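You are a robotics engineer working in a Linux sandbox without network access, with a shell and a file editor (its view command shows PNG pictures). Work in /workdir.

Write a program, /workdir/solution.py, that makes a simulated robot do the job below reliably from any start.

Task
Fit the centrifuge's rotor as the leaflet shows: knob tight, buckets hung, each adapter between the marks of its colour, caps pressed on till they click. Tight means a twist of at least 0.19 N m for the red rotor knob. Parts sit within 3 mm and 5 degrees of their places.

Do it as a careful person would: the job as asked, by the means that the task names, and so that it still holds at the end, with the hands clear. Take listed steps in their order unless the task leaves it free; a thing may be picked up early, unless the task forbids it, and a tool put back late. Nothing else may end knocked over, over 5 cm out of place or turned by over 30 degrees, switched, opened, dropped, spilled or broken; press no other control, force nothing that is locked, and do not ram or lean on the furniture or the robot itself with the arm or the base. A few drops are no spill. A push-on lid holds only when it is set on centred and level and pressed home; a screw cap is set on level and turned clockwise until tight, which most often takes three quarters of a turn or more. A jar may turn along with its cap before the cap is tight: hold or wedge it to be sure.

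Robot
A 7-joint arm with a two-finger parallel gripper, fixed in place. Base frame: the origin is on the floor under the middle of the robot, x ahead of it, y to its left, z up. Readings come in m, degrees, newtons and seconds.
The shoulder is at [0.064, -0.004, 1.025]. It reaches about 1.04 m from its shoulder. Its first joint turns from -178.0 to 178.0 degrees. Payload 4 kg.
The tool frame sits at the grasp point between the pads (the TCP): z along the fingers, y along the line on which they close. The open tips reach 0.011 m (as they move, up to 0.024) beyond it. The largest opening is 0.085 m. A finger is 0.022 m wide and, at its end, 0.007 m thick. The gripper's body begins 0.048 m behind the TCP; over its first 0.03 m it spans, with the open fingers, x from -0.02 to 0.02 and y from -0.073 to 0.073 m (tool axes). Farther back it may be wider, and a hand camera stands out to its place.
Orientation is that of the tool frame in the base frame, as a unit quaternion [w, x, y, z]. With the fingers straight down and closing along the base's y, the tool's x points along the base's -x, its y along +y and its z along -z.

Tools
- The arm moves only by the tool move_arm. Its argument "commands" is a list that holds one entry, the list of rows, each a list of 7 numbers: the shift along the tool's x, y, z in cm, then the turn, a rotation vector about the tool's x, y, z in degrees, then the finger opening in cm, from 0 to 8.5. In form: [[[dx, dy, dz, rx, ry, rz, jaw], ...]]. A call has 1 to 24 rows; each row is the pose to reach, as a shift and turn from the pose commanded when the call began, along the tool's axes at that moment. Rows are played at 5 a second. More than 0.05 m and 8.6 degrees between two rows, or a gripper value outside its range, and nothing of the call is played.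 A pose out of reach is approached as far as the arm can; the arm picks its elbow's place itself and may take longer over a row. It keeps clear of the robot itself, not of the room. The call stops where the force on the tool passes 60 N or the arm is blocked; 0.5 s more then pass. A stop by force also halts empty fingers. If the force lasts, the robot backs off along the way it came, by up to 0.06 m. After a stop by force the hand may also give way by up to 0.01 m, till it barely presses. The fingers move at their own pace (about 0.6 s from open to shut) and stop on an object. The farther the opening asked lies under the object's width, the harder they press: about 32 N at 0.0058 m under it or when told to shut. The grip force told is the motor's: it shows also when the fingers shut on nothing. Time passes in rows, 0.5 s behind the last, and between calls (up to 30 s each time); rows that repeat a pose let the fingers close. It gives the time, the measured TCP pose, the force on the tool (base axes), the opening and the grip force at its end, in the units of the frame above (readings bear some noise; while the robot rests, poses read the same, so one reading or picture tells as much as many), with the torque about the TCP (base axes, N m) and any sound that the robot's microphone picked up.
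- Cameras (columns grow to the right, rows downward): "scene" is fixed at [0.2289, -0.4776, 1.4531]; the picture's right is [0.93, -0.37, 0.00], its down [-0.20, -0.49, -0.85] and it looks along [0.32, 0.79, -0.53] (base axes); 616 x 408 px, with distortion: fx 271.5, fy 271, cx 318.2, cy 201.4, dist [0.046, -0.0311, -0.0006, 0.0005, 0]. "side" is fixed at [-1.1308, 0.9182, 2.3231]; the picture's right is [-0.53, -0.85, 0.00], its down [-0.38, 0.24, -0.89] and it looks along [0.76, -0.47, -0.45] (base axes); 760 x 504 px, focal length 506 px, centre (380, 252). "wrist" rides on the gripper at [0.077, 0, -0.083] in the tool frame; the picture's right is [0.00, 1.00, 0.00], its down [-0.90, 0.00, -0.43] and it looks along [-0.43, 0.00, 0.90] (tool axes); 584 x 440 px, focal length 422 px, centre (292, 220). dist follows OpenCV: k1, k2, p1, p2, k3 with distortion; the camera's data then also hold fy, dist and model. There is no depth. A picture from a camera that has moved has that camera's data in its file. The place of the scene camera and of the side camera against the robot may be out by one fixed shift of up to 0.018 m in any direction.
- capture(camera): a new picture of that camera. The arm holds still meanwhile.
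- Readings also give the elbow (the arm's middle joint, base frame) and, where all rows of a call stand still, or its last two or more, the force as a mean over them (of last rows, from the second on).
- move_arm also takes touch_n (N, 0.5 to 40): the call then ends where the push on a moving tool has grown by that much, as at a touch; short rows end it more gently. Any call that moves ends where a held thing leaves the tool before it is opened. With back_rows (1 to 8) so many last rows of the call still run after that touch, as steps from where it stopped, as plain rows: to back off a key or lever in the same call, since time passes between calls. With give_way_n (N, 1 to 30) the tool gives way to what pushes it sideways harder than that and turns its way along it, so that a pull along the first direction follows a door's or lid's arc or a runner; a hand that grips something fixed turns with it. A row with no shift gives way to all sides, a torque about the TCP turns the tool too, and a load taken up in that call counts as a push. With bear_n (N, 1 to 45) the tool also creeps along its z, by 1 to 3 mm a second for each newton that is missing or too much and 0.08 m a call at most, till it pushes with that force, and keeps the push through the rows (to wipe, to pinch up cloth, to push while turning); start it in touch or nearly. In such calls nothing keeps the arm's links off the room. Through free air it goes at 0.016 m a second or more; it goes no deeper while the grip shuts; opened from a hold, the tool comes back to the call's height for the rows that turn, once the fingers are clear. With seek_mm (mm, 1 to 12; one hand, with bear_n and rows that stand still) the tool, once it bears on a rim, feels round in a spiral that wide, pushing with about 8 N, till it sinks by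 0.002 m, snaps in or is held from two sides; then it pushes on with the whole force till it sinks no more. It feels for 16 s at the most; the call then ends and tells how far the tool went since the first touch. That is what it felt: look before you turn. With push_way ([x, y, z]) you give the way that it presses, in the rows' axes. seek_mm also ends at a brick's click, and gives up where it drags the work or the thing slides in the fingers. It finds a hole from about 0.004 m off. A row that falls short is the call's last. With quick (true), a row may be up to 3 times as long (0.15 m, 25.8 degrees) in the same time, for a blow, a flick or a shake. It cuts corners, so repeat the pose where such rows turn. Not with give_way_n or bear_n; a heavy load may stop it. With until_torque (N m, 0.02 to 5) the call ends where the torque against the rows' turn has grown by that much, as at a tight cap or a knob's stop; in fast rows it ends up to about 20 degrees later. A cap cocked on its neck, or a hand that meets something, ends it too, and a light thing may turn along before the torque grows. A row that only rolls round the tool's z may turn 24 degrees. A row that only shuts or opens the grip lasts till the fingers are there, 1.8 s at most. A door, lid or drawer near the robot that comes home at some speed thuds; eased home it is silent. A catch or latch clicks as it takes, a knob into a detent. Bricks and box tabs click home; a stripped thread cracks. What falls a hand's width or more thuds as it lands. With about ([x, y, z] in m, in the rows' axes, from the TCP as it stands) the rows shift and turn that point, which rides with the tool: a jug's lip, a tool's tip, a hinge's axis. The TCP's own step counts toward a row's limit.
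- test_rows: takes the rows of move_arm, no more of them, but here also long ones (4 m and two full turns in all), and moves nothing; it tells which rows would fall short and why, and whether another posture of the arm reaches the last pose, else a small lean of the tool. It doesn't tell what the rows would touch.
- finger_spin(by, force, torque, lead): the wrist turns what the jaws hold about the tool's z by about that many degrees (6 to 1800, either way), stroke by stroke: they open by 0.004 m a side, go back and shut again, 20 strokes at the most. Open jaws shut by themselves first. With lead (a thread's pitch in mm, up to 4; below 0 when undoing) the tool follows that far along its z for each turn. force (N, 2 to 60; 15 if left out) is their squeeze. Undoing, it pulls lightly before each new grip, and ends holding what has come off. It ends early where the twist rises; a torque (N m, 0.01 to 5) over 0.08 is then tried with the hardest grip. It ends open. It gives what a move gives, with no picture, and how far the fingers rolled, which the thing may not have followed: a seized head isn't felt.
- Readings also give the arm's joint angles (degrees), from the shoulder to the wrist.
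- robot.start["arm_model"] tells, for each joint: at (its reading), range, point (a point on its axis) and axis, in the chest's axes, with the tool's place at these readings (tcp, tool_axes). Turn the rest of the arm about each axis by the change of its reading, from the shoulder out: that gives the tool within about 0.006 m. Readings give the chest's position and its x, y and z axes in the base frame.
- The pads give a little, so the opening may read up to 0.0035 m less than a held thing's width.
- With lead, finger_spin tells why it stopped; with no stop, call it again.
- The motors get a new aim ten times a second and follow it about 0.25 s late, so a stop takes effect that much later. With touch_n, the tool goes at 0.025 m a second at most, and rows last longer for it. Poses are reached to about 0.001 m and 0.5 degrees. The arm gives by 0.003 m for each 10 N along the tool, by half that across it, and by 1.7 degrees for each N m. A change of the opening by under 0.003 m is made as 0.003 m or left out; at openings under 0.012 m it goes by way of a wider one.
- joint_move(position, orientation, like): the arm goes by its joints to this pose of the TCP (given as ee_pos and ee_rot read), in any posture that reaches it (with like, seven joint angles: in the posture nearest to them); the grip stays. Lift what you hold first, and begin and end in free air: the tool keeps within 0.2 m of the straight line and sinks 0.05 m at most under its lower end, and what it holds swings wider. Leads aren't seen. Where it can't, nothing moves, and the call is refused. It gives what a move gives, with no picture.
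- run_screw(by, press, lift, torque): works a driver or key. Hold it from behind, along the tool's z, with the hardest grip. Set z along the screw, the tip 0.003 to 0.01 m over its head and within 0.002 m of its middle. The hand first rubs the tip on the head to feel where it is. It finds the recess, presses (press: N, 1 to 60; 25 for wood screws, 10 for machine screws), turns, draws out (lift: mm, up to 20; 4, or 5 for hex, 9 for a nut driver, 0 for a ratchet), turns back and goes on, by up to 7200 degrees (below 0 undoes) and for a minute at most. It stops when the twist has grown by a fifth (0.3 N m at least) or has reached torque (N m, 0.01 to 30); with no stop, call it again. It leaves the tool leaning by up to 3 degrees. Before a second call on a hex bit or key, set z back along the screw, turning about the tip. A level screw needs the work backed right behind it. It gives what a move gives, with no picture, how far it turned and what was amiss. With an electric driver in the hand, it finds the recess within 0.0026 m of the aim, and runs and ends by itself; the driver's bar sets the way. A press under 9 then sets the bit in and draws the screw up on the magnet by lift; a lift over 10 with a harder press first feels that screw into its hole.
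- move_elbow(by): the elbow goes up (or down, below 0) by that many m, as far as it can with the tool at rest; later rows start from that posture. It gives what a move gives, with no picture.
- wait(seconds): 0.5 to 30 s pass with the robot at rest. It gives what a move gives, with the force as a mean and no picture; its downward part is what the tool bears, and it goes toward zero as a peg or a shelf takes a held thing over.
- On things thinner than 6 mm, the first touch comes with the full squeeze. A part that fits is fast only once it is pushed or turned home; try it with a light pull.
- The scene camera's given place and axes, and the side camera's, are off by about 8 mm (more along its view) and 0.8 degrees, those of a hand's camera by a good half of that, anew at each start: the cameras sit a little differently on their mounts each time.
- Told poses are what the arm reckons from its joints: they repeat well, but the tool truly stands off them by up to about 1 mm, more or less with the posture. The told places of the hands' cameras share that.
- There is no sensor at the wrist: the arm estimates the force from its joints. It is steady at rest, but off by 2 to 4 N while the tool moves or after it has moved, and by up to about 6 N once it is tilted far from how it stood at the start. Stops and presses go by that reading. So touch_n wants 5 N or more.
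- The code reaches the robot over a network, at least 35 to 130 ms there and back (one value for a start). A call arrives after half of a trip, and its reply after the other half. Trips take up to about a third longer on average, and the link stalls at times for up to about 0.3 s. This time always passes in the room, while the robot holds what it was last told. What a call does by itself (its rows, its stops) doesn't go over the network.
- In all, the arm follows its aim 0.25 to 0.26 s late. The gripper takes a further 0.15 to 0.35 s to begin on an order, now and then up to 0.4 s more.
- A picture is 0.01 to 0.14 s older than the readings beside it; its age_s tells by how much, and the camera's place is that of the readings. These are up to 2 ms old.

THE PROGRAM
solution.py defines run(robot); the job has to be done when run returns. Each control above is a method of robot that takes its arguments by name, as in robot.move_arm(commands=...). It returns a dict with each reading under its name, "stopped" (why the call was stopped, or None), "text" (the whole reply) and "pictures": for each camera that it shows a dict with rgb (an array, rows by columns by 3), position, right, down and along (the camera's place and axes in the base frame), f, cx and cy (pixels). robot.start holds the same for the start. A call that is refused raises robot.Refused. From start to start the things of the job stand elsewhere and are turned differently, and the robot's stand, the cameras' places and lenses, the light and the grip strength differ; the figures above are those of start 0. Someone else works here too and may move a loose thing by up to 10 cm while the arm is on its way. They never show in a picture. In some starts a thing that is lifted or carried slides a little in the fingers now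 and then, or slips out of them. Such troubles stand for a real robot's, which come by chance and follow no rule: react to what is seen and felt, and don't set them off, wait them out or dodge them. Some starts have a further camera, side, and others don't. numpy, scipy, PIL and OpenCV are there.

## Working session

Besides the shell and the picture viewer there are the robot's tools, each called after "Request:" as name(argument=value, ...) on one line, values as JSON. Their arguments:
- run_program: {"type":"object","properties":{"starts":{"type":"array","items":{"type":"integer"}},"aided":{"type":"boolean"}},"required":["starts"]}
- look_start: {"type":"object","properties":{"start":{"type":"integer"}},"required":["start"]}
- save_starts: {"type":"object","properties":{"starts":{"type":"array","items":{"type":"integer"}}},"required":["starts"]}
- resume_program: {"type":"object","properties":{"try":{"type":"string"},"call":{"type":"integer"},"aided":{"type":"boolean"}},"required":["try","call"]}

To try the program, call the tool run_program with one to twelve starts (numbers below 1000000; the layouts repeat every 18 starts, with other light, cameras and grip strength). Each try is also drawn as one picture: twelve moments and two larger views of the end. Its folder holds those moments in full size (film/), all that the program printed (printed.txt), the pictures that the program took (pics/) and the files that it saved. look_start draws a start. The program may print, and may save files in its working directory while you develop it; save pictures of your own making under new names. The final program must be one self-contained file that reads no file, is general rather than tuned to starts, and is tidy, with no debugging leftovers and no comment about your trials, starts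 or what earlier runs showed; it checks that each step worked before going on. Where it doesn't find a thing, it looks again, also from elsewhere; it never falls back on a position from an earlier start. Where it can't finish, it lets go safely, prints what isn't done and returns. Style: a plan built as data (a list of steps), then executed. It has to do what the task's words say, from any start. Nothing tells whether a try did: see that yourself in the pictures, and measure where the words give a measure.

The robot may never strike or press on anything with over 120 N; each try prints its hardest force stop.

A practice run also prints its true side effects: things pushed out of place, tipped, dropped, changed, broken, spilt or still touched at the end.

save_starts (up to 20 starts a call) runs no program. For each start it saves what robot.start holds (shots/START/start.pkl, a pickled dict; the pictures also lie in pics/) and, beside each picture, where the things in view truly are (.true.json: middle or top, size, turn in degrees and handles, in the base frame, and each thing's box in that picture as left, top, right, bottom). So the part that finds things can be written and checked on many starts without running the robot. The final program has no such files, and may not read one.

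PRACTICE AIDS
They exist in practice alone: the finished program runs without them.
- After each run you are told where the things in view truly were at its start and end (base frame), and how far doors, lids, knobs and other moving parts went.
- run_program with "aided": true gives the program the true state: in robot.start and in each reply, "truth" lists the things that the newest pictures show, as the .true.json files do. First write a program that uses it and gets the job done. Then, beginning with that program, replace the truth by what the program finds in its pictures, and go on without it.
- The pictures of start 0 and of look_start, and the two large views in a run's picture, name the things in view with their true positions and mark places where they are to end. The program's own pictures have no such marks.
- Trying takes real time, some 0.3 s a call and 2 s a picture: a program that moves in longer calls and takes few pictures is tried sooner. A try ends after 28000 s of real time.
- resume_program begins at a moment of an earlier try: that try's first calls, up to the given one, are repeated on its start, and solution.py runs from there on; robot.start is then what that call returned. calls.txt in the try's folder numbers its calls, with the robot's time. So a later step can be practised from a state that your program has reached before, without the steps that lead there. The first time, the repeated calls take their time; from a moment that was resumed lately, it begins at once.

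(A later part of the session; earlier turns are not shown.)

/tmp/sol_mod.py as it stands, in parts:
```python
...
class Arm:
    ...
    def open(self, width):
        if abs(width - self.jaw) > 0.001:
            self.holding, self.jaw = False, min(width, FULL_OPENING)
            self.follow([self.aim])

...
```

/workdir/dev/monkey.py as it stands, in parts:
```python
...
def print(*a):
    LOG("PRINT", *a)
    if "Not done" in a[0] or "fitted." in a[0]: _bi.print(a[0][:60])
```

Request:
run_program(starts=[148])

```text
start 148: the program ran to its end; ended at 919 s after 363 calls; force stops 0; side effects: none; picture: runs/038_start148/film.png
truly, at the start (base frame, m): rotor middle [0.168, 0.458, 0.755], turned -38.0 degrees; rotor bucket middle [0.455, 0.141, 0.778], turned 98.0 degrees; yellow tube adapter middle [0.33, 0.594, 0.783], turned -71.0 degrees; rotor bucket middle [0.552, 0.069, 0.778], turned 49.0 degrees; blue tube adapter middle [0.231, 0.586, 0.783], turned -43.0 degrees; rotor bucket middle [0.538, 0.194, 0.778], turned -59.0 degrees; yellow tube adapter middle [0.178, 0.632, 0.783], turned -5.0 degrees; rotor bucket middle [0.602, 0.13, 0.778], turned -46.0 degrees; blue tube adapter middle [0.083, 0.606, 0.783], turned -160.0 degrees; red rotor knob middle [0.039, 0.519, 0.75], turned -66.0 degrees; green bucket cap middle [0.612, 0.283, 0.753], turned -37.0 degrees; green bucket cap middle [0.692, 0.195, 0.753], turned -51.0 degrees; green bucket cap middle [0.589, -0.022, 0.753], turned -43.0 degrees; green bucket cap middle [0.724, 0.105, 0.753], turned -34.0 degrees; swing-out centrifuge lid middle [0.513, 0.486, 1.038], turned to 115.0 degrees (shut 0.0, open 115.0)
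truly, at the end (base frame, m): rotor middle [0.391, 0.343, 0.847], turned -41.0 degrees; rotor bucket middle [0.454, 0.299, 0.885], turned 97.0 degrees; yellow tube adapter middle [0.33, 0.594, 0.783], turned -71.0 degrees; rotor bucket middle [0.431, 0.39, 0.828], turned -132.0 degrees; blue tube adapter middle [0.231, 0.586, 0.783], turned -43.0 degrees; rotor bucket middle [0.346, 0.385, 0.828], turned -42.0 degrees; yellow tube adapter middle [0.178, 0.632, 0.783], turned -5.0 degrees; rotor bucket middle [0.435, 0.305, 0.829], turned -41.0 degrees; blue tube adapter middle [0.083, 0.606, 0.783], turned -160.0 degrees; red rotor knob middle [0.391, 0.343, 0.872], turned -116.0 degrees; green bucket cap middle [0.612, 0.283, 0.753], turned -37.0 degrees; green bucket cap middle [0.692, 0.195, 0.753], turned -51.0 degrees; green bucket cap middle [0.589, -0.022, 0.753], turned -43.0 degrees; green bucket cap middle [0.724, 0.105, 0.753], turned -34.0 degrees; swing-out centrifuge lid middle [0.513, 0.486, 1.038], turned to 115.0 degrees (shut 0.0, open 115.0)
truly, parts that move: swing-out centrifuge lid turns from 0 (shut) to 115 (open) degrees: 115 at the start, 115 to 115 on the way, 115 at the end
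The knob resists with about 0.56 N m.
hang bucket 4: the part slipped out of the fingers
hang bucket 4: the part was not found
hang bucket 4: the part was not found
hang bucket 4: the part was not found
hang bucket 4: the part was not found
hang bucket 4: the part was not found
hang bucket 4: the bucket is nowhere to be seen on the bench
Not done: hang bucket 4; put blue adapter 1 between the blue marks; put blue adapter 2 between the blue marks; put yellow adapter 1 between the yellow marks; put yellow adapter 2 between the yellow marks; set cap 1 on; set cap 2 on; set cap 3 on; set cap 4 on; press cap 1 till it clicks; press cap 2 till it clicks; press cap 3 till it clicks; press cap 4 till it clicks; check that every part sits in its place
calls 363 cpu 152
```

```bash
cd /workdir && cat dev/lg.sh dev/show.py; awk '/STEP hang bucket 1/{f=1} f' runs/038_start148/log.txt | sed 's/ q \[[^]]*\]//' | cut -c1-190 | head -190
```

```text
#!/bin/bash
# lg.sh RUN from to : compact log between call numbers
awk -v a=$2 -v b=$3 '/^[0-9]+ /{n=$1} n>=a && n<=b' /workdir/runs/$1/log.txt | sed -e 's/ q \[[^]]*\]//' -e "s/{'touch_n': 7}/touch/" -e 's/: the force on the tool.*//' -e 's/ t [0-9.]* / /' -e 's/  */ /g' -e "s/capture .*/cap/" | cut -c1-${4:-170}
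import sys; sys.path.insert(0,'/workdir/dev')
from lib import *
ims=[];lab=[];run=None
for a in sys.argv[1:]:
    if '_' in a: run=a; continue
    v=W(f'/workdir/runs/{run}/{int(a):04d}.pkl'); ims.append(gam(v.d['rgb'],.8)); lab.append(run+' '+a)
sheet(ims,'/workdir/v/a.png',min(3,len(ims)),1.0,lab)
STEP hang bucket 1
   grasp bucket [-112. -180.   38.] merit 11.1 lean 0 twist 68 open 0.066 away [0.   0.   0.17]
   grasp bucket [ -18. -209.   38.] merit 11.9 lean 0 twist 24 open 0.066 away [0.   0.   0.17]
   grasp bucket [-104. -300.   38.] merit 12.0 lean 0 twist 6 open 0.066 away [0.   0.   0.17]
   grasp bucket [ -25. -299.   38.] merit 12.0 lean 0 twist 3 open 0.066 away [ 0.   -0.    0.17]
99 joint_move  t 352.9 [0.5389, 0.1941, 0.9933] F [-0.8, -0.7, 1.0] M -0.09 w 0.0851  
100 move_arm  t 354.1 [0.5389, 0.1942, 0.9932] F [-0.9, -0.7, 1.0] M -0.09 w 0.0659  
101 capture ['take', 'come_down', 'watch']
   loose buc(-112,-179) buc(-18,-209) buc(-104,-299) buc(-25,-298) cap(98,-206) blu(0,404) yel(82,349) cap(-150,-387) cap(83,-325) cap(34,-407) blu(81,279) yel(152,209) missing {}
102 move_arm  t 356.4 [0.5386, 0.1944, 0.8614] F [-0.4, -0.1, 2.1] M -0.04 w 0.0659  
103 capture ['take', 'come_down', 'watch']
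   loose buc(-18,-208) buc(-26,-298) cap(98,-206) buc(-112,-179) buc(-104,-299) blu(0,404) yel(82,349) cap(-150,-387) cap(83,-325) cap(34,-407) blu(81,279) yel(152,209) missing {}
104 move_arm {'touch_n': 7} t 359.3 [0.5376, 0.1943, 0.8212] F [0.9, 0.1, 1.4] M 0.02 w 0.0659  
105 capture ['take', 'come_down', 'watch']
   loose buc(-19,-208) buc(-26,-298) cap(98,-206) buc(-112,-179) buc(-104,-299) blu(0,404) yel(82,349) cap(-150,-387) cap(83,-325) cap(34,-407) blu(81,279) yel(152,209) missing {}
106 move_arm  t 362.4 [0.5379, 0.1945, 0.8213] F [-0.1, -0.4, 1.0] M 0.0 w 0.0488  
107 move_arm  t 363.1 [0.5371, 0.1943, 0.8268] F [-0.3, -0.4, -0.4] M -0.16 w 0.0488  
108 move_arm  t 363.8 [0.5374, 0.1943, 0.8273] F [0.0, 0.2, 0.3] M -0.12 w 0.0488  
109 move_arm  t 365.8 [0.5379, 0.1944, 0.9924] F [0.8, -0.2, 0.1] M -0.14 w 0.0488  
110 capture ['take', 'g', 'look_at_held']
   share 0.75
   held bucket in cf [ -19.4 -208.1  170.1   -0.4   -0.6 -107. ] in hand [-1.4  0.3 44.5] [-0.5 -0.4]
111 joint_move  t 368.6 [0.345, 0.3833, 0.9943] F [0.7, -0.7, -0.9] M -0.05 w 0.0488  
112 capture ['put', 'g', 'look_at_held']
   share 0.73
   held bucket in cf [ -0.3  62.1 172.7   0.3   0.4 -89.1] in hand [-1.1  0.3 44.1] [-0.1 -0.3]
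113 move_arm  t 370.8 [0.3445, 0.3833, 0.9344] F [1.2, -0.4, -0.7] M -0.2 w 0.0488  
114 capture ['put', 'g', 'look_at_held']
   share 0.78
   held bucket in cf [  0.5  62.5 112.5   1.   -0.1 -89.1] in hand [-1.   0.1 44. ] [-0.2  0.1]
115 move_arm  t 371.9 [0.3445, 0.3832, 0.9344] F [1.4, -0.8, -0.7] M -0.11 w 0.0488  
116 move_arm {'touch_n': 7} t 375.4 [0.3442, 0.3835, 0.8705] F [1.3, 0.8, 2.0] M -0.08 w 0.0488  stopped in row 14: the force on the tool changed by as much 
117 capture ['put', 'g', 'look_at_held']
   share 0.86
   held bucket in cf [ -2.3  62.6  48.1  -0.5   0.6 -89.1] in hand [-2.5  0.4 45.1] [ 0.8 -0.7]
118 capture ['fit', 'bring', 'square_rotor']
   square 0.5 [  0.3  -0.3  92.    0.   -0.  -88.9]
119 move_arm  t 376.5 [0.345, 0.3846, 0.871] F [-1.5, -0.1, 1.3] M -0.05 w 0.0488  
120 capture ['fit', 'bring', 'square_rotor']
   square 0.41 [  0.3  -0.3  92.    0.   -0.  -89.7]
121 move_arm  t 377.8 [0.345, 0.3846, 0.8712] F [-0.7, -0.5, 1.6] M -0.03 w 0.0583  
122 move_arm  t 378.7 [0.3452, 0.3845, 0.9165] F [0.6, 0.1, 0.7] M -0.32 w 0.0583  
123 joint_move  t 382.6 [0.4033, 0.2887, 0.9722] F [0.9, -0.3, 1.2] M 0.12 w 0.0583  
124 move_arm  t 383.7 [0.4032, 0.2888, 0.9723] F [0.9, -0.3, 1.3] M 0.11 w 0.0851  
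125 capture ['inspect', 'look_into_bowl', 'look_from']
126 joint_move  t 386.0 [0.3347, 0.3474, 0.9716] F [1.5, -0.6, 0.6] M 0.04 w 0.0851  
127 capture ['inspect', 'look_into_bowl', 'look_from']
   inspect ('rotor', None) 0.99 [  0.2  -0.1  92.7   0.   -0.  -90.1]
   inspect ('knob', None) 0.97 [ -0.1   0.1 122.5   0.   -0.   -0.5]
   inspect ('bucket', 2) 0.62 [  1.5  61.7  49.7   0.   -0.  -89.7]
STEP hang bucket 2
   grasp bucket [ -26. -299.   38.] merit 12.0 lean 0 twist 4 open 0.066 away [0.   0.   0.17]
   grasp bucket [-113. -179.   38.] merit 11.1 lean 0 twist 68 open 0.066 away [ 0.   -0.    0.17]
   grasp bucket [-104. -300.   38.] merit 12.0 lean 0 twist 9 open 0.066 away [ 0.   -0.    0.17]
128 joint_move  t 392.4 [0.6014, 0.1299, 0.9927] F [0.2, 0.3, -0.8] M -0.05 w 0.0851  
129 move_arm  t 393.6 [0.6016, 0.1301, 0.9928] F [1.3, -0.1, 0.2] M -0.11 w 0.0663  
130 capture ['take', 'come_down', 'watch']
   loose buc(-25,-299) cap(98,-206) buc(-112,-179) buc(-104,-299) cap(-150,-387) blu(0,404) yel(82,349) cap(83,-325) cap(34,-407) blu(81,279) yel(152,209) missing {}
131 move_arm  t 395.7 [0.6023, 0.1307, 0.8606] F [0.0, 0.3, 0.8] M -0.04 w 0.0663  
132 capture ['take', 'come_down', 'watch']
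   loose buc(-25,-298) buc(-104,-299) cap(-150,-387) cap(98,-206) buc(-112,-179) blu(0,404) yel(82,349) cap(83,-325) cap(34,-407) blu(81,279) yel(152,209) missing {}
133 move_arm {'touch_n': 7} t 399.3 [0.6016, 0.1303, 0.821] F [0.9, -1.0, 0.5] M -0.21 w 0.0663  
134 capture ['take', 'come_down', 'watch']
   loose buc(-26,-298) buc(-104,-299) cap(-150,-387) cap(98,-206) buc(-112,-179) blu(0,404) yel(82,349) cap(83,-325) cap(34,-407) blu(81,279) yel(152,209) missing {}
135 move_arm  t 402.2 [0.6018, 0.1304, 0.8217] F [0.2, -0.3, 3.5] M -0.19 w 0.0492  
136 move_arm  t 402.9 [0.601, 0.1305, 0.8266] F [-0.3, -0.1, 0.3] M -0.22 w 0.0492  
137 move_arm  t 403.7 [0.6012, 0.1306, 0.8264] F [-0.3, -0.1, 0.3] M -0.23 w 0.0492  
138 move_arm  t 405.6 [0.6016, 0.1307, 0.994] F [-0.3, 0.8, -1.4] M -0.04 w 0.0492  
139 capture ['take', 'g', 'look_at_held']
   share 0.74
   held bucket in cf [ -26.  -298.3  171.3   -0.1   -0.3  -96.3] in hand [-0.5  0.3 44.5] [-0.1 -0.5]
140 joint_move  t 408.1 [0.439, 0.3035, 0.9943] F [0.5, 0.1, 0.4] M -0.13 w 0.0492  
141 capture ['put', 'g', 'look_at_held']
   share 0.77
   held bucket in cf [  0.7 -61.9 171.8  -0.   -0.  -90.2] in hand [-0.7  0.4 44.6] [ 0.  -0.9]
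142 move_arm  t 409.8 [0.4384, 0.3037, 0.9352] F [1.0, 0.8, 1.0] M -0.05 w 0.0492  
143 capture ['put', 'g', 'look_at_held']
   share 0.76
   held bucket in cf [  0.2 -61.6 112.7   0.3  -0.2 -90.2] in hand [-0.5  0.2 44.5] [-0.2 -0.7]
144 move_arm {'touch_n': 7} t 414.2 [0.4391, 0.3038, 0.8717] F [-0.1, 0.6, 2.6] M 0.01 w 0.0492  stopped in row 14: the force on the tool changed by as much 
145 capture ['put', 'g', 'look_at_held']
   share 0.78
   held bucket in cf [ -1.7 -60.4  48.2  -0.5   1.4 -90.2] in hand [-2.4  0.6 45.6] [ 1.4 -1.1]
146 capture ['fit', 'bring', 'square_rotor']
   square 0.32 [  0.2  -0.1  92.    0.   -0.  -90.2]
147 move_arm  t 416.0 [0.4391, 0.3038, 0.8716] F [0.2, 0.8, 1.4] M 0.01 w 0.0583  
148 move_arm  t 416.9 [0.4385, 0.3034, 0.9171] F [-0.2, -0.5, -0.3] M -0.25 w 0.0583  
149 joint_move  t 420.0 [0.403, 0.2892, 0.9725] F [1.3, -2.4, 0.8] M 0.05 w 0.0583  
150 move_arm  t 421.1 [0.403, 0.2892, 0.9725] F [1.2, -2.4, 0.8] M 0.06 w 0.0851  
151 capture ['inspect', 'look_into_bowl', 'look_from']
152 joint_move  t 423.4 [0.3344, 0.3475, 0.9717] F [1.6, -0.5, 0.9] M -0.07 w 0.0851  
153 capture ['inspect', 'look_into_bowl', 'look_from']
   inspect ('rotor', None) 1.0 [  0.   -0.1  92.7  -0.   -0.  -89.9]
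   inspect ('knob', None) 0.98 [ -0.2   0.  123.   -0.   -0.   -0.7]
   inspect ('bucket', 2) 0.65 [  1.3  61.6  50.    0.   -0.  -89.8]
   inspect ('bucket', 0) 0.7 [  1.  -61.9  49.9  -0.   -0.  -90.2]
STEP hang bucket 3
   grasp bucket [-104. -300.   38.] merit 12.0 lean 0 twist 6 open 0.066 away [ 0.   -0.    0.17]
   grasp bucket [-113. -179.   38.] merit 11.1 lean 0 twist 66 open 0.066 away [0.   0.   0.17]
154 joint_move  t 428.6 [0.5519, 0.0689, 0.9939] F [-0.5, 0.6, 0.5] M -0.12 w 0.0851  
155 move_arm  t 429.7 [0.5521, 0.0698, 0.9933] F [0.5, 0.0, 0.5] M -0.12 w 0.0663  
156 capture ['take', 'come_down', 'watch']
   loose buc(-103,-299) cap(-150,-387) buc(-112,-179) cap(98,-206) blu(0,404) yel(82,349) cap(83,-325) cap(34,-407) blu(81,279) yel(152,209) missing {}
157 move_arm  t 431.9 [0.5522, 0.0701, 0.861] F [-0.4, 0.1, 0.1] M -0.08 w 0.0663  
158 capture ['take', 'come_down', 'watch']
   loose buc(-104,-299) cap(-150,-386) buc(-112,-179) cap(98,-206) blu(0,404) yel(82,349) cap(83,-325) cap(34,-407) blu(81,279) yel(152,209) missing {}
159 move_arm {'touch_n': 7} t 434.7 [0.5519, 0.07, 0.8217] F [0.6, -0.6, 2.4] M -0.11 w 0.0663  
160 capture ['take', 'come_down', 'watch']
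   loose buc(-104,-299) cap(-150,-387) buc(-112,-179) cap(98,-206) blu(0,404) yel(82,349) cap(83,-325) cap(34,-407) blu(81,279) yel(152,209) missing {}
161 move_arm  t 436.7 [0.5518, 0.07, 0.8217] F [0.8, -0.5, 2.2] M -0.09 w 0.0492  
162 move_arm  t 437.4 [0.5512, 0.0699, 0.8327] F [0.6, 0.1, -0.6] M -0.16 w 0.0492  
163 move_arm  t 439.0 [0.619, 0.1499, 0.8329] F [0.1, -1.0, -0.9] M -0.04 w 0.0492  
164 move_arm  t 440.9 [0.6188, 0.1496, 0.9934] F [0.4, 0.5, -1.5] M -0.18 w 0.0492  
165 capture ['take', 'g', 'look_at_held']
   share 0.8
   held bucket in cf [  -0.6 -298.8  171.1    0.1   -0.3    0.4] in hand [-0.9  0.3 44.4] [-0.2 -0.2]
166 joint_move  t 445.5 [0.5404, 0.286, 0.9942] F [0.9, -0.6, 0.6] M -0.23 w 0.0488  
167 joint_move  t 449.9 [0.4303, 0.3905, 0.9941] F [-0.1, 0.7, -0.5] M -0.12 w 0.0488  
168 capture ['put', 'g', 'look_at_held']
   share 0.76
   held bucket in cf [  62.3   -0.2  170.     0.1   -0.3 -179.9] in hand [-0.6  0.2 46.5] [-0.1 -0. ]
169 move_arm  t 451.8 [0.4299, 0.3904, 0.9367] F [0.5, -1.4, 0.4] M -0.1 w 0.0488  
170 capture ['put', 'g', 'look_at_held']
   share 0.78
   held bucket in cf [  62.     0.2  112.6    0.3    0.2 -179.9] in hand [-0.8  0.3 46.6] [-0.1 -0.4]
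171 move_arm {'touch_n': 7} t 456.0 [0.4305, 0.3906, 0.8771] F [-0.9, -0.8, -0.6] M -0.1 w 0.0488  stopped in row 14: the force on the tool changed by as much 
172 capture ['put', 'g', 'look_at_held']
   share 0.84
   held bucket in cf [  61.8   -0.5   51.9   -1.1    0.4 -179.7] in hand [-1.3  0.  47.3] [-1.   0.2]
173 capture ['fit', 'bring', 'square_rotor']
   square 0.42 [  0.   -0.1  92.   -0.   -0.  -90.5]
174 move_arm  t 457.4 [0.4306, 0.3911, 0.878] F [0.0, -0.5, -0.1] M -0.2 w 0.0583  
175 move_arm  t 458.3 [0.4304, 0.3907, 0.9229] F [-0.6, -0.2, -0.3] M -0.08 w 0.0583  
176 joint_move  t 465.3 [0.4031, 0.2888, 0.9717] F [1.2, -1.8, 1.6] M 0.08 w 0.0583  
177 move_arm  t 466.4 [0.4031, 0.2888, 0.9717] F [1.1, -1.8, 1.6] M 0.08 w 0.0851  
178 capture ['inspect', 'look_into_bowl', 'look_from']
179 joint_move  t 468.7 [0.3346, 0.3478, 0.9719] F [1.4, -1.1, 1.5] M 0.08 w 0.0851  
180 capture ['inspect', 'look_into_bowl', 'look_from']
   inspect ('rotor', None) 0.99 [ -0.2   0.2  92.1  -0.   -0.  -90.9]
   inspect ('knob', None) 0.94 [ -0.2   0.1 122.1  -0.   -0.   -1.3]
   inspect ('bucket', 2) 0.63 [  2.1  62.   49.2   0.   -0.  -90.4]
   inspect ('bucket', 0) 0.65 [ -0.2 -62.   49.4  -0.   -0.  -90.8]
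   inspect ('bucket', 1) 0.67 [ 62.1   0.4  49.1  -0.    0.  179.5]
STEP hang bucket 4
   grasp bucket [-112. -179.   38.] merit 11.1 lean 0 twist 67 open 0.066 away [0.   0.   0.17]
181 joint_move  t 474.2 [0.4548, 0.1421, 0.9928] F [-0.1, -0.2, 1.2] M -0.04 w 0.0851  
182 move_arm  t 475.3 [0.4547, 0.1422, 0.9928] F [-0.1, -0.2, 1.1] M -0.04 w 0.0663  
183 capture ['take', 'come_down', 'watch']
   loose buc(-112,-179) cap(98,-206) cap(-150,-387) blu(0,404) yel(82,349) cap(83,-325) cap(34,-407) blu(81,279) yel(152,209) missing {}
184 move_arm  t 477.3 [0.4548, 0.1421, 0.8606] F [1.8, 0.4, 0.4] M -0.01 w 0.0663  
185 capture ['take', 'come_down', 'watch']
   loose buc(-112,-178) cap(98,-206) cap(-150,-387) blu(0,404) yel(82,349) cap(83,-325) cap(34,-407) blu(81,279) yel(152,209) missing {}
186 move_arm {'touch_n': 7} t 479.7 [0.4542, 0.1418, 0.8207] F [1.1, 0.6, 0.5] M -0.07 w 0.0663  
187 capture ['take', 'come_down', 'watch']
   loose buc(-112,-178) cap(98,-206) cap(-150,-387) blu(0,404) yel(82,349) cap(83,-325) cap(34,-407) blu(81,279) yel(152,209) missing {}
188 move_arm  t 481.5 [0.4543, 0.1419, 0.8211] F [1.0, -0.1, 0.2] M -0.09 w 0.0492  
189 move_arm  t 482.3 [0.4541, 0.1422, 0.8337] F [0.8, -0.5, 0.4] M -0.24 w 0.0467  
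190 move_arm  t 483.8 [0.5271, 0.2287, 0.8335] F [2.0, -0.2, 1.1] M -0.09 w 0.0431  
191 move_arm  t 485.8 [0.5273, 0.2277, 0.9934] F [-0.4, 0.9, -1.2] M -0.11 w 0.0431  
192 capture ['take', 'g', 'look_at_held']
   share 0.82
   held bucket in cf [   0.  -179.3  159.3   -0.3   -0.1 -131.7] in hand [-0.   0.1 56.3] [-0.1 -0.3]
193 joint_move  t 488.9 [0.4742, 0.2594, 0.9996] F [-0.5, -0.4, 1.6] M -0.16 w 0.0  the held thing left the tool; the commanded pose is now the 
PRINT hang bucket 4: the part slipped out of the fingers
194 joint_move  t 494.2 [0.5979, 0.1237, 1.1315] F [1.0, -0.6, 1.0] M -0.12 w 0.0  
195 move_arm  t 495.7 [0.5977, 0.1237, 1.1319] F [1.3, -0.9, 1.1] M -0.08 w 0.0851  
196 capture ['regroup', 'look_around', 'look_from']
   loose cap(98,-207) cap(-149,-387) cap(83,-325) cap(35,-408) blu(0,404) yel(82,349) blu(81,279) yel(152,209) missing {'bucket': 1}
197 joint_move  t 501.0 [0.1732, 0.5063, 1.1325] F [3.4, -1.9, 0.5] M -0.03 w 0.0851  
198 capture ['regroup', 'look_around', 'look_from']
   loose blu(1,404) yel(82,349) blu(81,279) yel(152,209) cap(98,-207) cap(-149,-387) cap(83,-325) cap(35,-408) missing {'bucket': 1}
199 joint_move  t 505.8 [0.6317, 0.225, 1.1314] F [0.7, -0.6, 0.8] M 0.04 w 0.0851  
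200 capture ['regroup', 'look_around', 'look_from']
   loose cap(98,-207) cap(83,-325) cap(34,-408) blu(1,404) yel(82,349) blu(81,279) yel(152,209) cap(-149,-387) missing {'bucket': 1}
201 joint_move  t 511.8 [0.2327, 0.5907, 1.1319] F [0.7, 0.3, 0.4] M -0.08 w 0.0851  
202 capture ['regroup', 'look_around', 'look_from']
   loose blu(0,404) yel(82,349) blu(81,279) yel(152,209) cap(98,-207) cap(83,-325) cap(34,-408) cap(-149,-387) missing {'bucket': 1}
203 joint_move  t 519.0 [0.4623, 0.0411, 1.1316] F [0.9, -0.5, 1.5] M -0.08 w 0.0851  
204 capture ['regroup', 'look_around', 'look_from']
   loose cap(98,-207) cap(84,-325) cap(35,-408) cap(-149,-387) blu(0,404) yel(82,349) blu(81,279) yel(152,209) missing {'bucket': 1}
205 joint_move  t 524.5 [0.1147, 0.3593, 1.1321] F [3.4, -1.1, 1.2] M -0.06 w 0.0851  
206 capture ['regroup', 'look_around', 'look_from']
   loose blu(1,405) yel(82,349) blu(82,279) yel(153,209) cap(98,-207) cap(84,-325) cap(35,-408) cap(-149,-387) missing {'bucket': 1}
207 joint_move  t 530.4 [0.6729, -0.0192, 1.1315] F [-0.2, -0.9, 0.4] M -0.08 w 0.0851  
208 capture ['regroup', 'look_around', 'look_from']
   loose cap(98,-206) cap(83,-325) cap(35,-407) cap(-149,-387) blu(1,405) yel(82,349) blu(82,279) yel(153,209) missing {'bucket': 1}
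209 joint_move  t 536.9 [0.0138, 0.6192, 1.1318] F [3.5, -2.0, 1.8] M -0.18 w 0.0851  
210 capture ['regroup', 'look_around', 'look_from']
   loose blu(0,405) yel(82,350) cap(98,-206) cap(83,-325) cap(35,-407) cap(-149,-387) blu(82,279) yel(153,209) missing {'bucket': 1}
211 joint_move  t 540.3 [0.1091, 0.582, 1.1361] F [1.4, -0.5, 0.4] M -0.13 w 0.0851  
```

```bash
cd /workdir && cat > dev/slides.py <<'E'
import glob,re,os,numpy as np,collections
rows=[]
for d in sorted(glob.glob('/workdir/runs/*')):
    f=d+'/log.txt'
    if not os.path.exists(f) or int(d.split('/')[-1][:3])<18: continue
    L=open(f).read().split('\n'); cur=None
    for i,l in enumerate(L):
        if "'come_down', 'watch'" in l: cur=dict(run=d.split('/')[-1],n=l.split()[0],h=[],w=[],end='',t=[]); 
        if cur is None: continue
        m=re.match(r'(\d+) (move_arm|joint_move).* t ([\d.]+) .* w ([\d.]+) ',l)
        if m: cur['w'].append(round(float(m[4])*1000,1)); cur['t'].append(float(m[3]))
        m=re.match(r'   held (.*) in cf .* in hand \[(.*)\] \[(.*)\]',l)
        if m:
            cur['kind']=m[1]; cur['h'].append((np.array(m[2].split(),float),np.array(m[3].split(),float)))
        if l.startswith('PRINT') or "'inspect'" in l or l.startswith('STEP'):
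            cur['end']=l.split(': ')[-1] if l.startswith('PRINT') else 'ok'
            if cur['h']: rows.append(cur)
            cur=None
print(len(rows))
for k in ('rotor','knob','bucket','blue adapter','yellow adapter','cap'):
    R=[r for r in rows if r['kind']==k and abs(r['h'][0][1][0])<12]
    z0=np.median([r['h'][0][0][2] for r in R]); print(k,len(R),z0)
    for r in R:
        z=[h[0][2]-z0 for h in r['h']]
        if max(z[:3])>3: print('   ',r['run'],r['n'],np.round(z,1),'x',[h[0][0] for h in r['h']][:3],'tilt',[h[1][0] for h in r['h']][:3],r['w'][:8],r['end'][:30])
E
python dev/slides.py | sed 's/np.float64(\([-0-9.]*\))/\1/g' | cut -c1-230
```

```text
1592
rotor 118 25.1
    021_start32 63 [0.1 7.1 7.1 7. ] x [-0.6, -0.6, -0.6] tilt [0.2, 0.1, 0.1] [35.9, 35.9, 35.9, 35.9, 35.9, 35.9, 35.9, 44.5] ok
    026_start76 33 [3.5 3.6 3.5 3.5] x [0.1, 0.0, 0.1] tilt [-0.2, -0.2, -0.2] [36.0, 36.0, 36.0, 36.0, 36.0, 36.0, 36.0, 44.6] ok
    034_start113 33 [-0.1  6.4  6.4  6.2] x [0.5, 0.4, 0.4] tilt [0.0, 0.2, 0.2] [36.1, 36.1, 36.1, 36.1, 36.1, 36.1, 36.1, 44.4] ok
knob 116 16.2
bucket 423 44.1
    019_start28 212 [5.4 5.1 5.5 4.7] x [-2.7, -2.3, -3.0] tilt [0.1, -0.2, 0.5] [48.6, 48.6, 48.6, 49.3, 49.3, 49.3, 49.3, 49.3] ok
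    023_start43 137 [12.4 13.1 11.2 11.8] x [2.3, 0.5, 3.1] tilt [-0.5, 2.3, 0.3] [49.7, 49.7, 49.1, 43.2, 43.2, 43.2, 43.2, 43.2] ok
    023_start45 173 [11.2 11.6 11.6 11.5 11.3 11.6 11.4 10.3 11.2 10.1  9.9 10.3] x [-11.4, -11.7, -11.7] tilt [0.5, 0.4, 0.5] [49.6, 49.6, 43.5, 43.5, 43.5, 43.5, 43.5, 43.5] the bucket does not go down in
    026_start66 186 [11.4 11.4 11.5 12. ] x [0.6, 0.6, 0.5] tilt [0.2, 0.2, 0.3] [49.1, 49.7, 43.2, 43.2, 43.2, 43.2, 43.2, 57.5] ok
    026_start70 153 [10.9 10.8 10.9 11.9] x [-11.5, -11.3, -11.5] tilt [0.4, 0.2, 0.3] [49.7, 49.7, 43.2, 43.2, 43.2, 43.2, 43.2, 43.2] ok
    028_start91 156 [13.4 14.  13.8 13.2] x [-10.5, -11.1, -10.8] tilt [0.5, 0.6, 0.4] [48.8, 48.8, 43.2, 43.2, 43.2, 43.2, 43.2, 58.4] ok
    028_start97 178 [10.9 10.8 10.8 10.5] x [-8.0, -7.8, -7.8] tilt [0.4, 0.3, 0.4] [48.6, 48.6, 43.7, 43.7, 43.7, 43.7, 43.0, 43.0] ok
    031_start1 192 [11.3 11.4 11.9 11.3 11.7 11.3] x [-12.2, -12.3, -12.8] tilt [0.5, 0.4, 0.1] [48.7, 48.7, 43.7, 43.7, 43.7, 43.7, 43.7, 43.7] ok
    031_start1 327 [12.] x [-13.6] tilt [0.4] [48.7, 48.7, 43.1, 43.1] the bucket has shifted in the 
    034_start113 164 [-0.4  3.1  2.7  3. ] x [0.5, -0.7, 0.3] tilt [-0.2, 0.3, -1.5] [49.3, 49.3, 49.3, 49.3, 49.3, 49.3, 49.3, 49.3] ok
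    038_start148 187 [12.2] x [-0.0] tilt [-0.1] [49.2, 46.7, 43.1, 43.1, 0.0] the part slipped out of the fi
blue adapter 194 53.6
    019_start25 230 [0.2 4.5 4.9 5.3] x [0.0, 0.6, 0.5] tilt [0.2, 0.1, -0.0] [36.0, 36.0, 36.0, 36.0, 36.0, 36.0, 35.6, 35.6] ok
    024_start60 203 [-0.1  4.8  4.8  5.2] x [0.2, 0.5, 0.5] tilt [0.2, -0.2, -0.2] [36.0, 36.0, 36.0, 36.0, 35.5, 35.5, 35.5, 35.5] ok
    028_start89 241 [6.8 6.3 6.8 7. ] x [0.4, 0.6, 0.5] tilt [-0.1, -0.1, -0.4] [36.7, 36.7, 36.4, 36.4, 36.4, 36.4, 36.4, 45.4] ok
yellow adapter 204 53.6
    026_start76 308 [5.7 5.7 5.5 5.8] x [0.8, 0.8, 0.9] tilt [0.2, 0.1, 0.2] [36.3, 36.3, 36.0, 35.6, 35.6, 35.6, 35.6, 35.6] ok
cap 342 11.3
    026_start65 446 [12.  12.4 12.4 12.2] x [-5.1, -4.9, -5.0] tilt [-0.8, -0.4, -0.8] [50.8, 50.8, 50.0, 50.0, 50.0, 50.0, 50.0, 59.6] ok
```

```bash
cd /workdir && python - <<'E'
from PIL import Image
S=Image.new('RGB',(1752,880))
for i,n in enumerate((152,154,156,194,196,198)):
    S.paste(Image.open('runs/037_start148/pics/%03d_wrist.png'%n),(i%3*584,i//3*440))
S.save('v/a.png')
E
```

```text
(no output)
```

View /workdir/v/a.png

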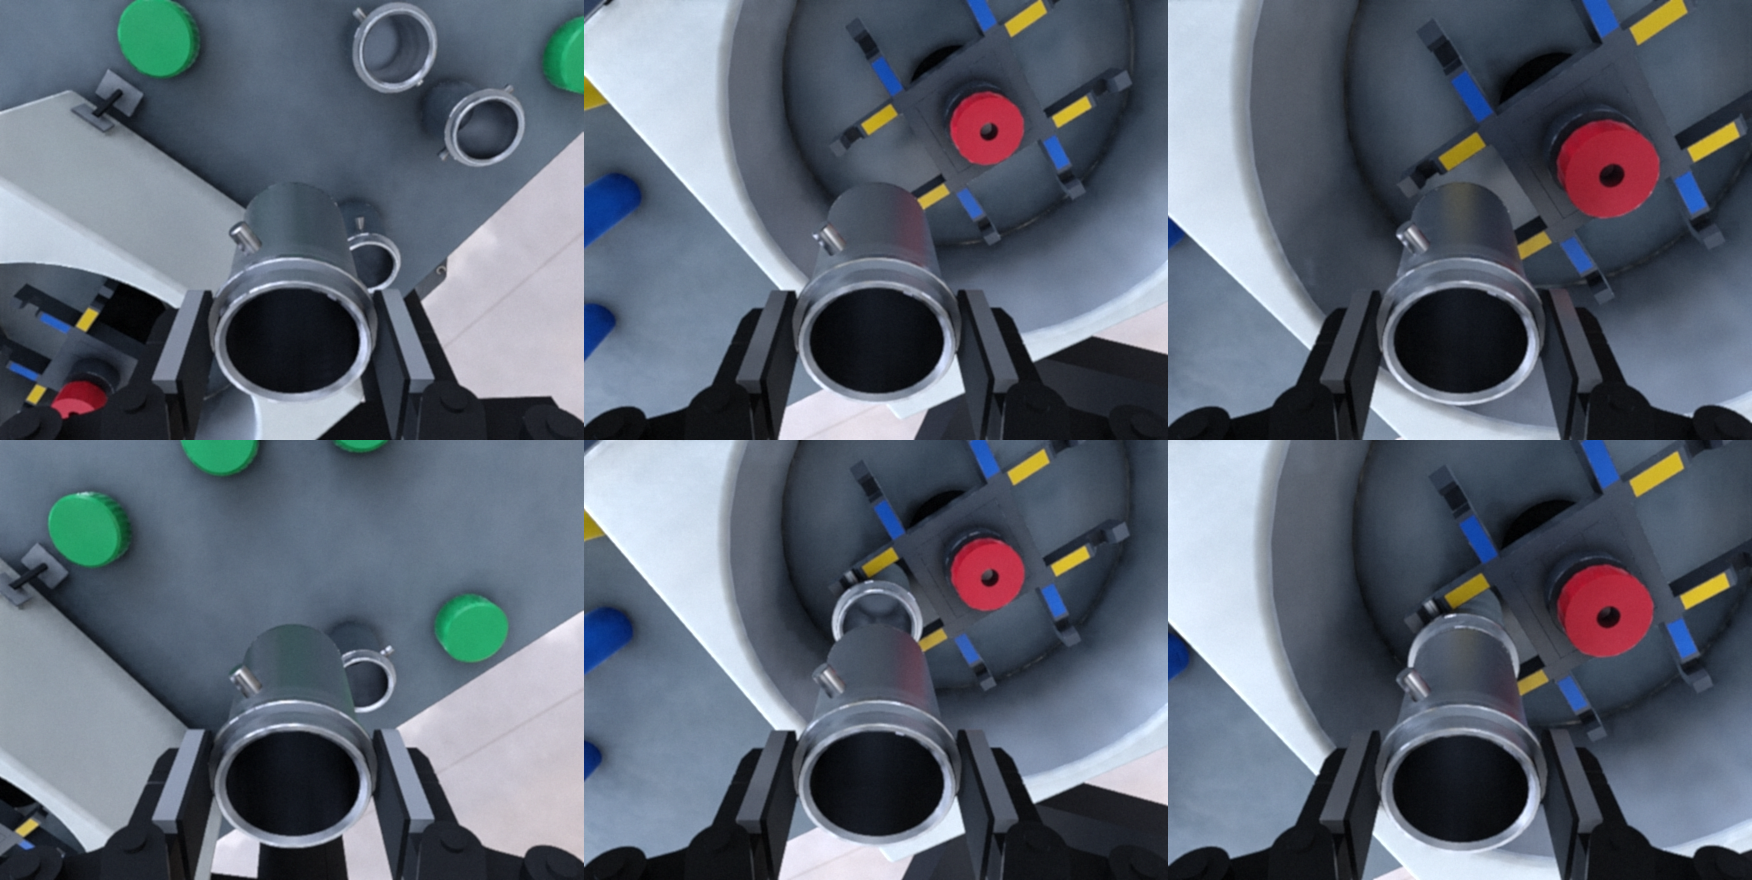

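```bash
cd /workdir && grep -n "look_into_bowl\|in place" runs/038_start148/log.txt | tail -8; python dev/show.py 038_start148 192 $(grep "find_in_place" runs/038_start148/log.txt | head -2 | cut -d' ' -f1)
```

```text
478:310 capture ['find_in_place', 'look_into_bowl', 'look_from']
479:   in place? 3 0.08035714285714286
513:332 capture ['find_in_place', 'look_into_bowl', 'look_from']
515:334 capture ['find_in_place', 'look_into_bowl', 'look_from']
516:   in place? 3 0.11160714285714286
556:360 capture ['find_in_place', 'look_into_bowl', 'look_from']
558:362 capture ['find_in_place', 'look_into_bowl', 'look_from']
559:   in place? 3 0.10267857142857142
```

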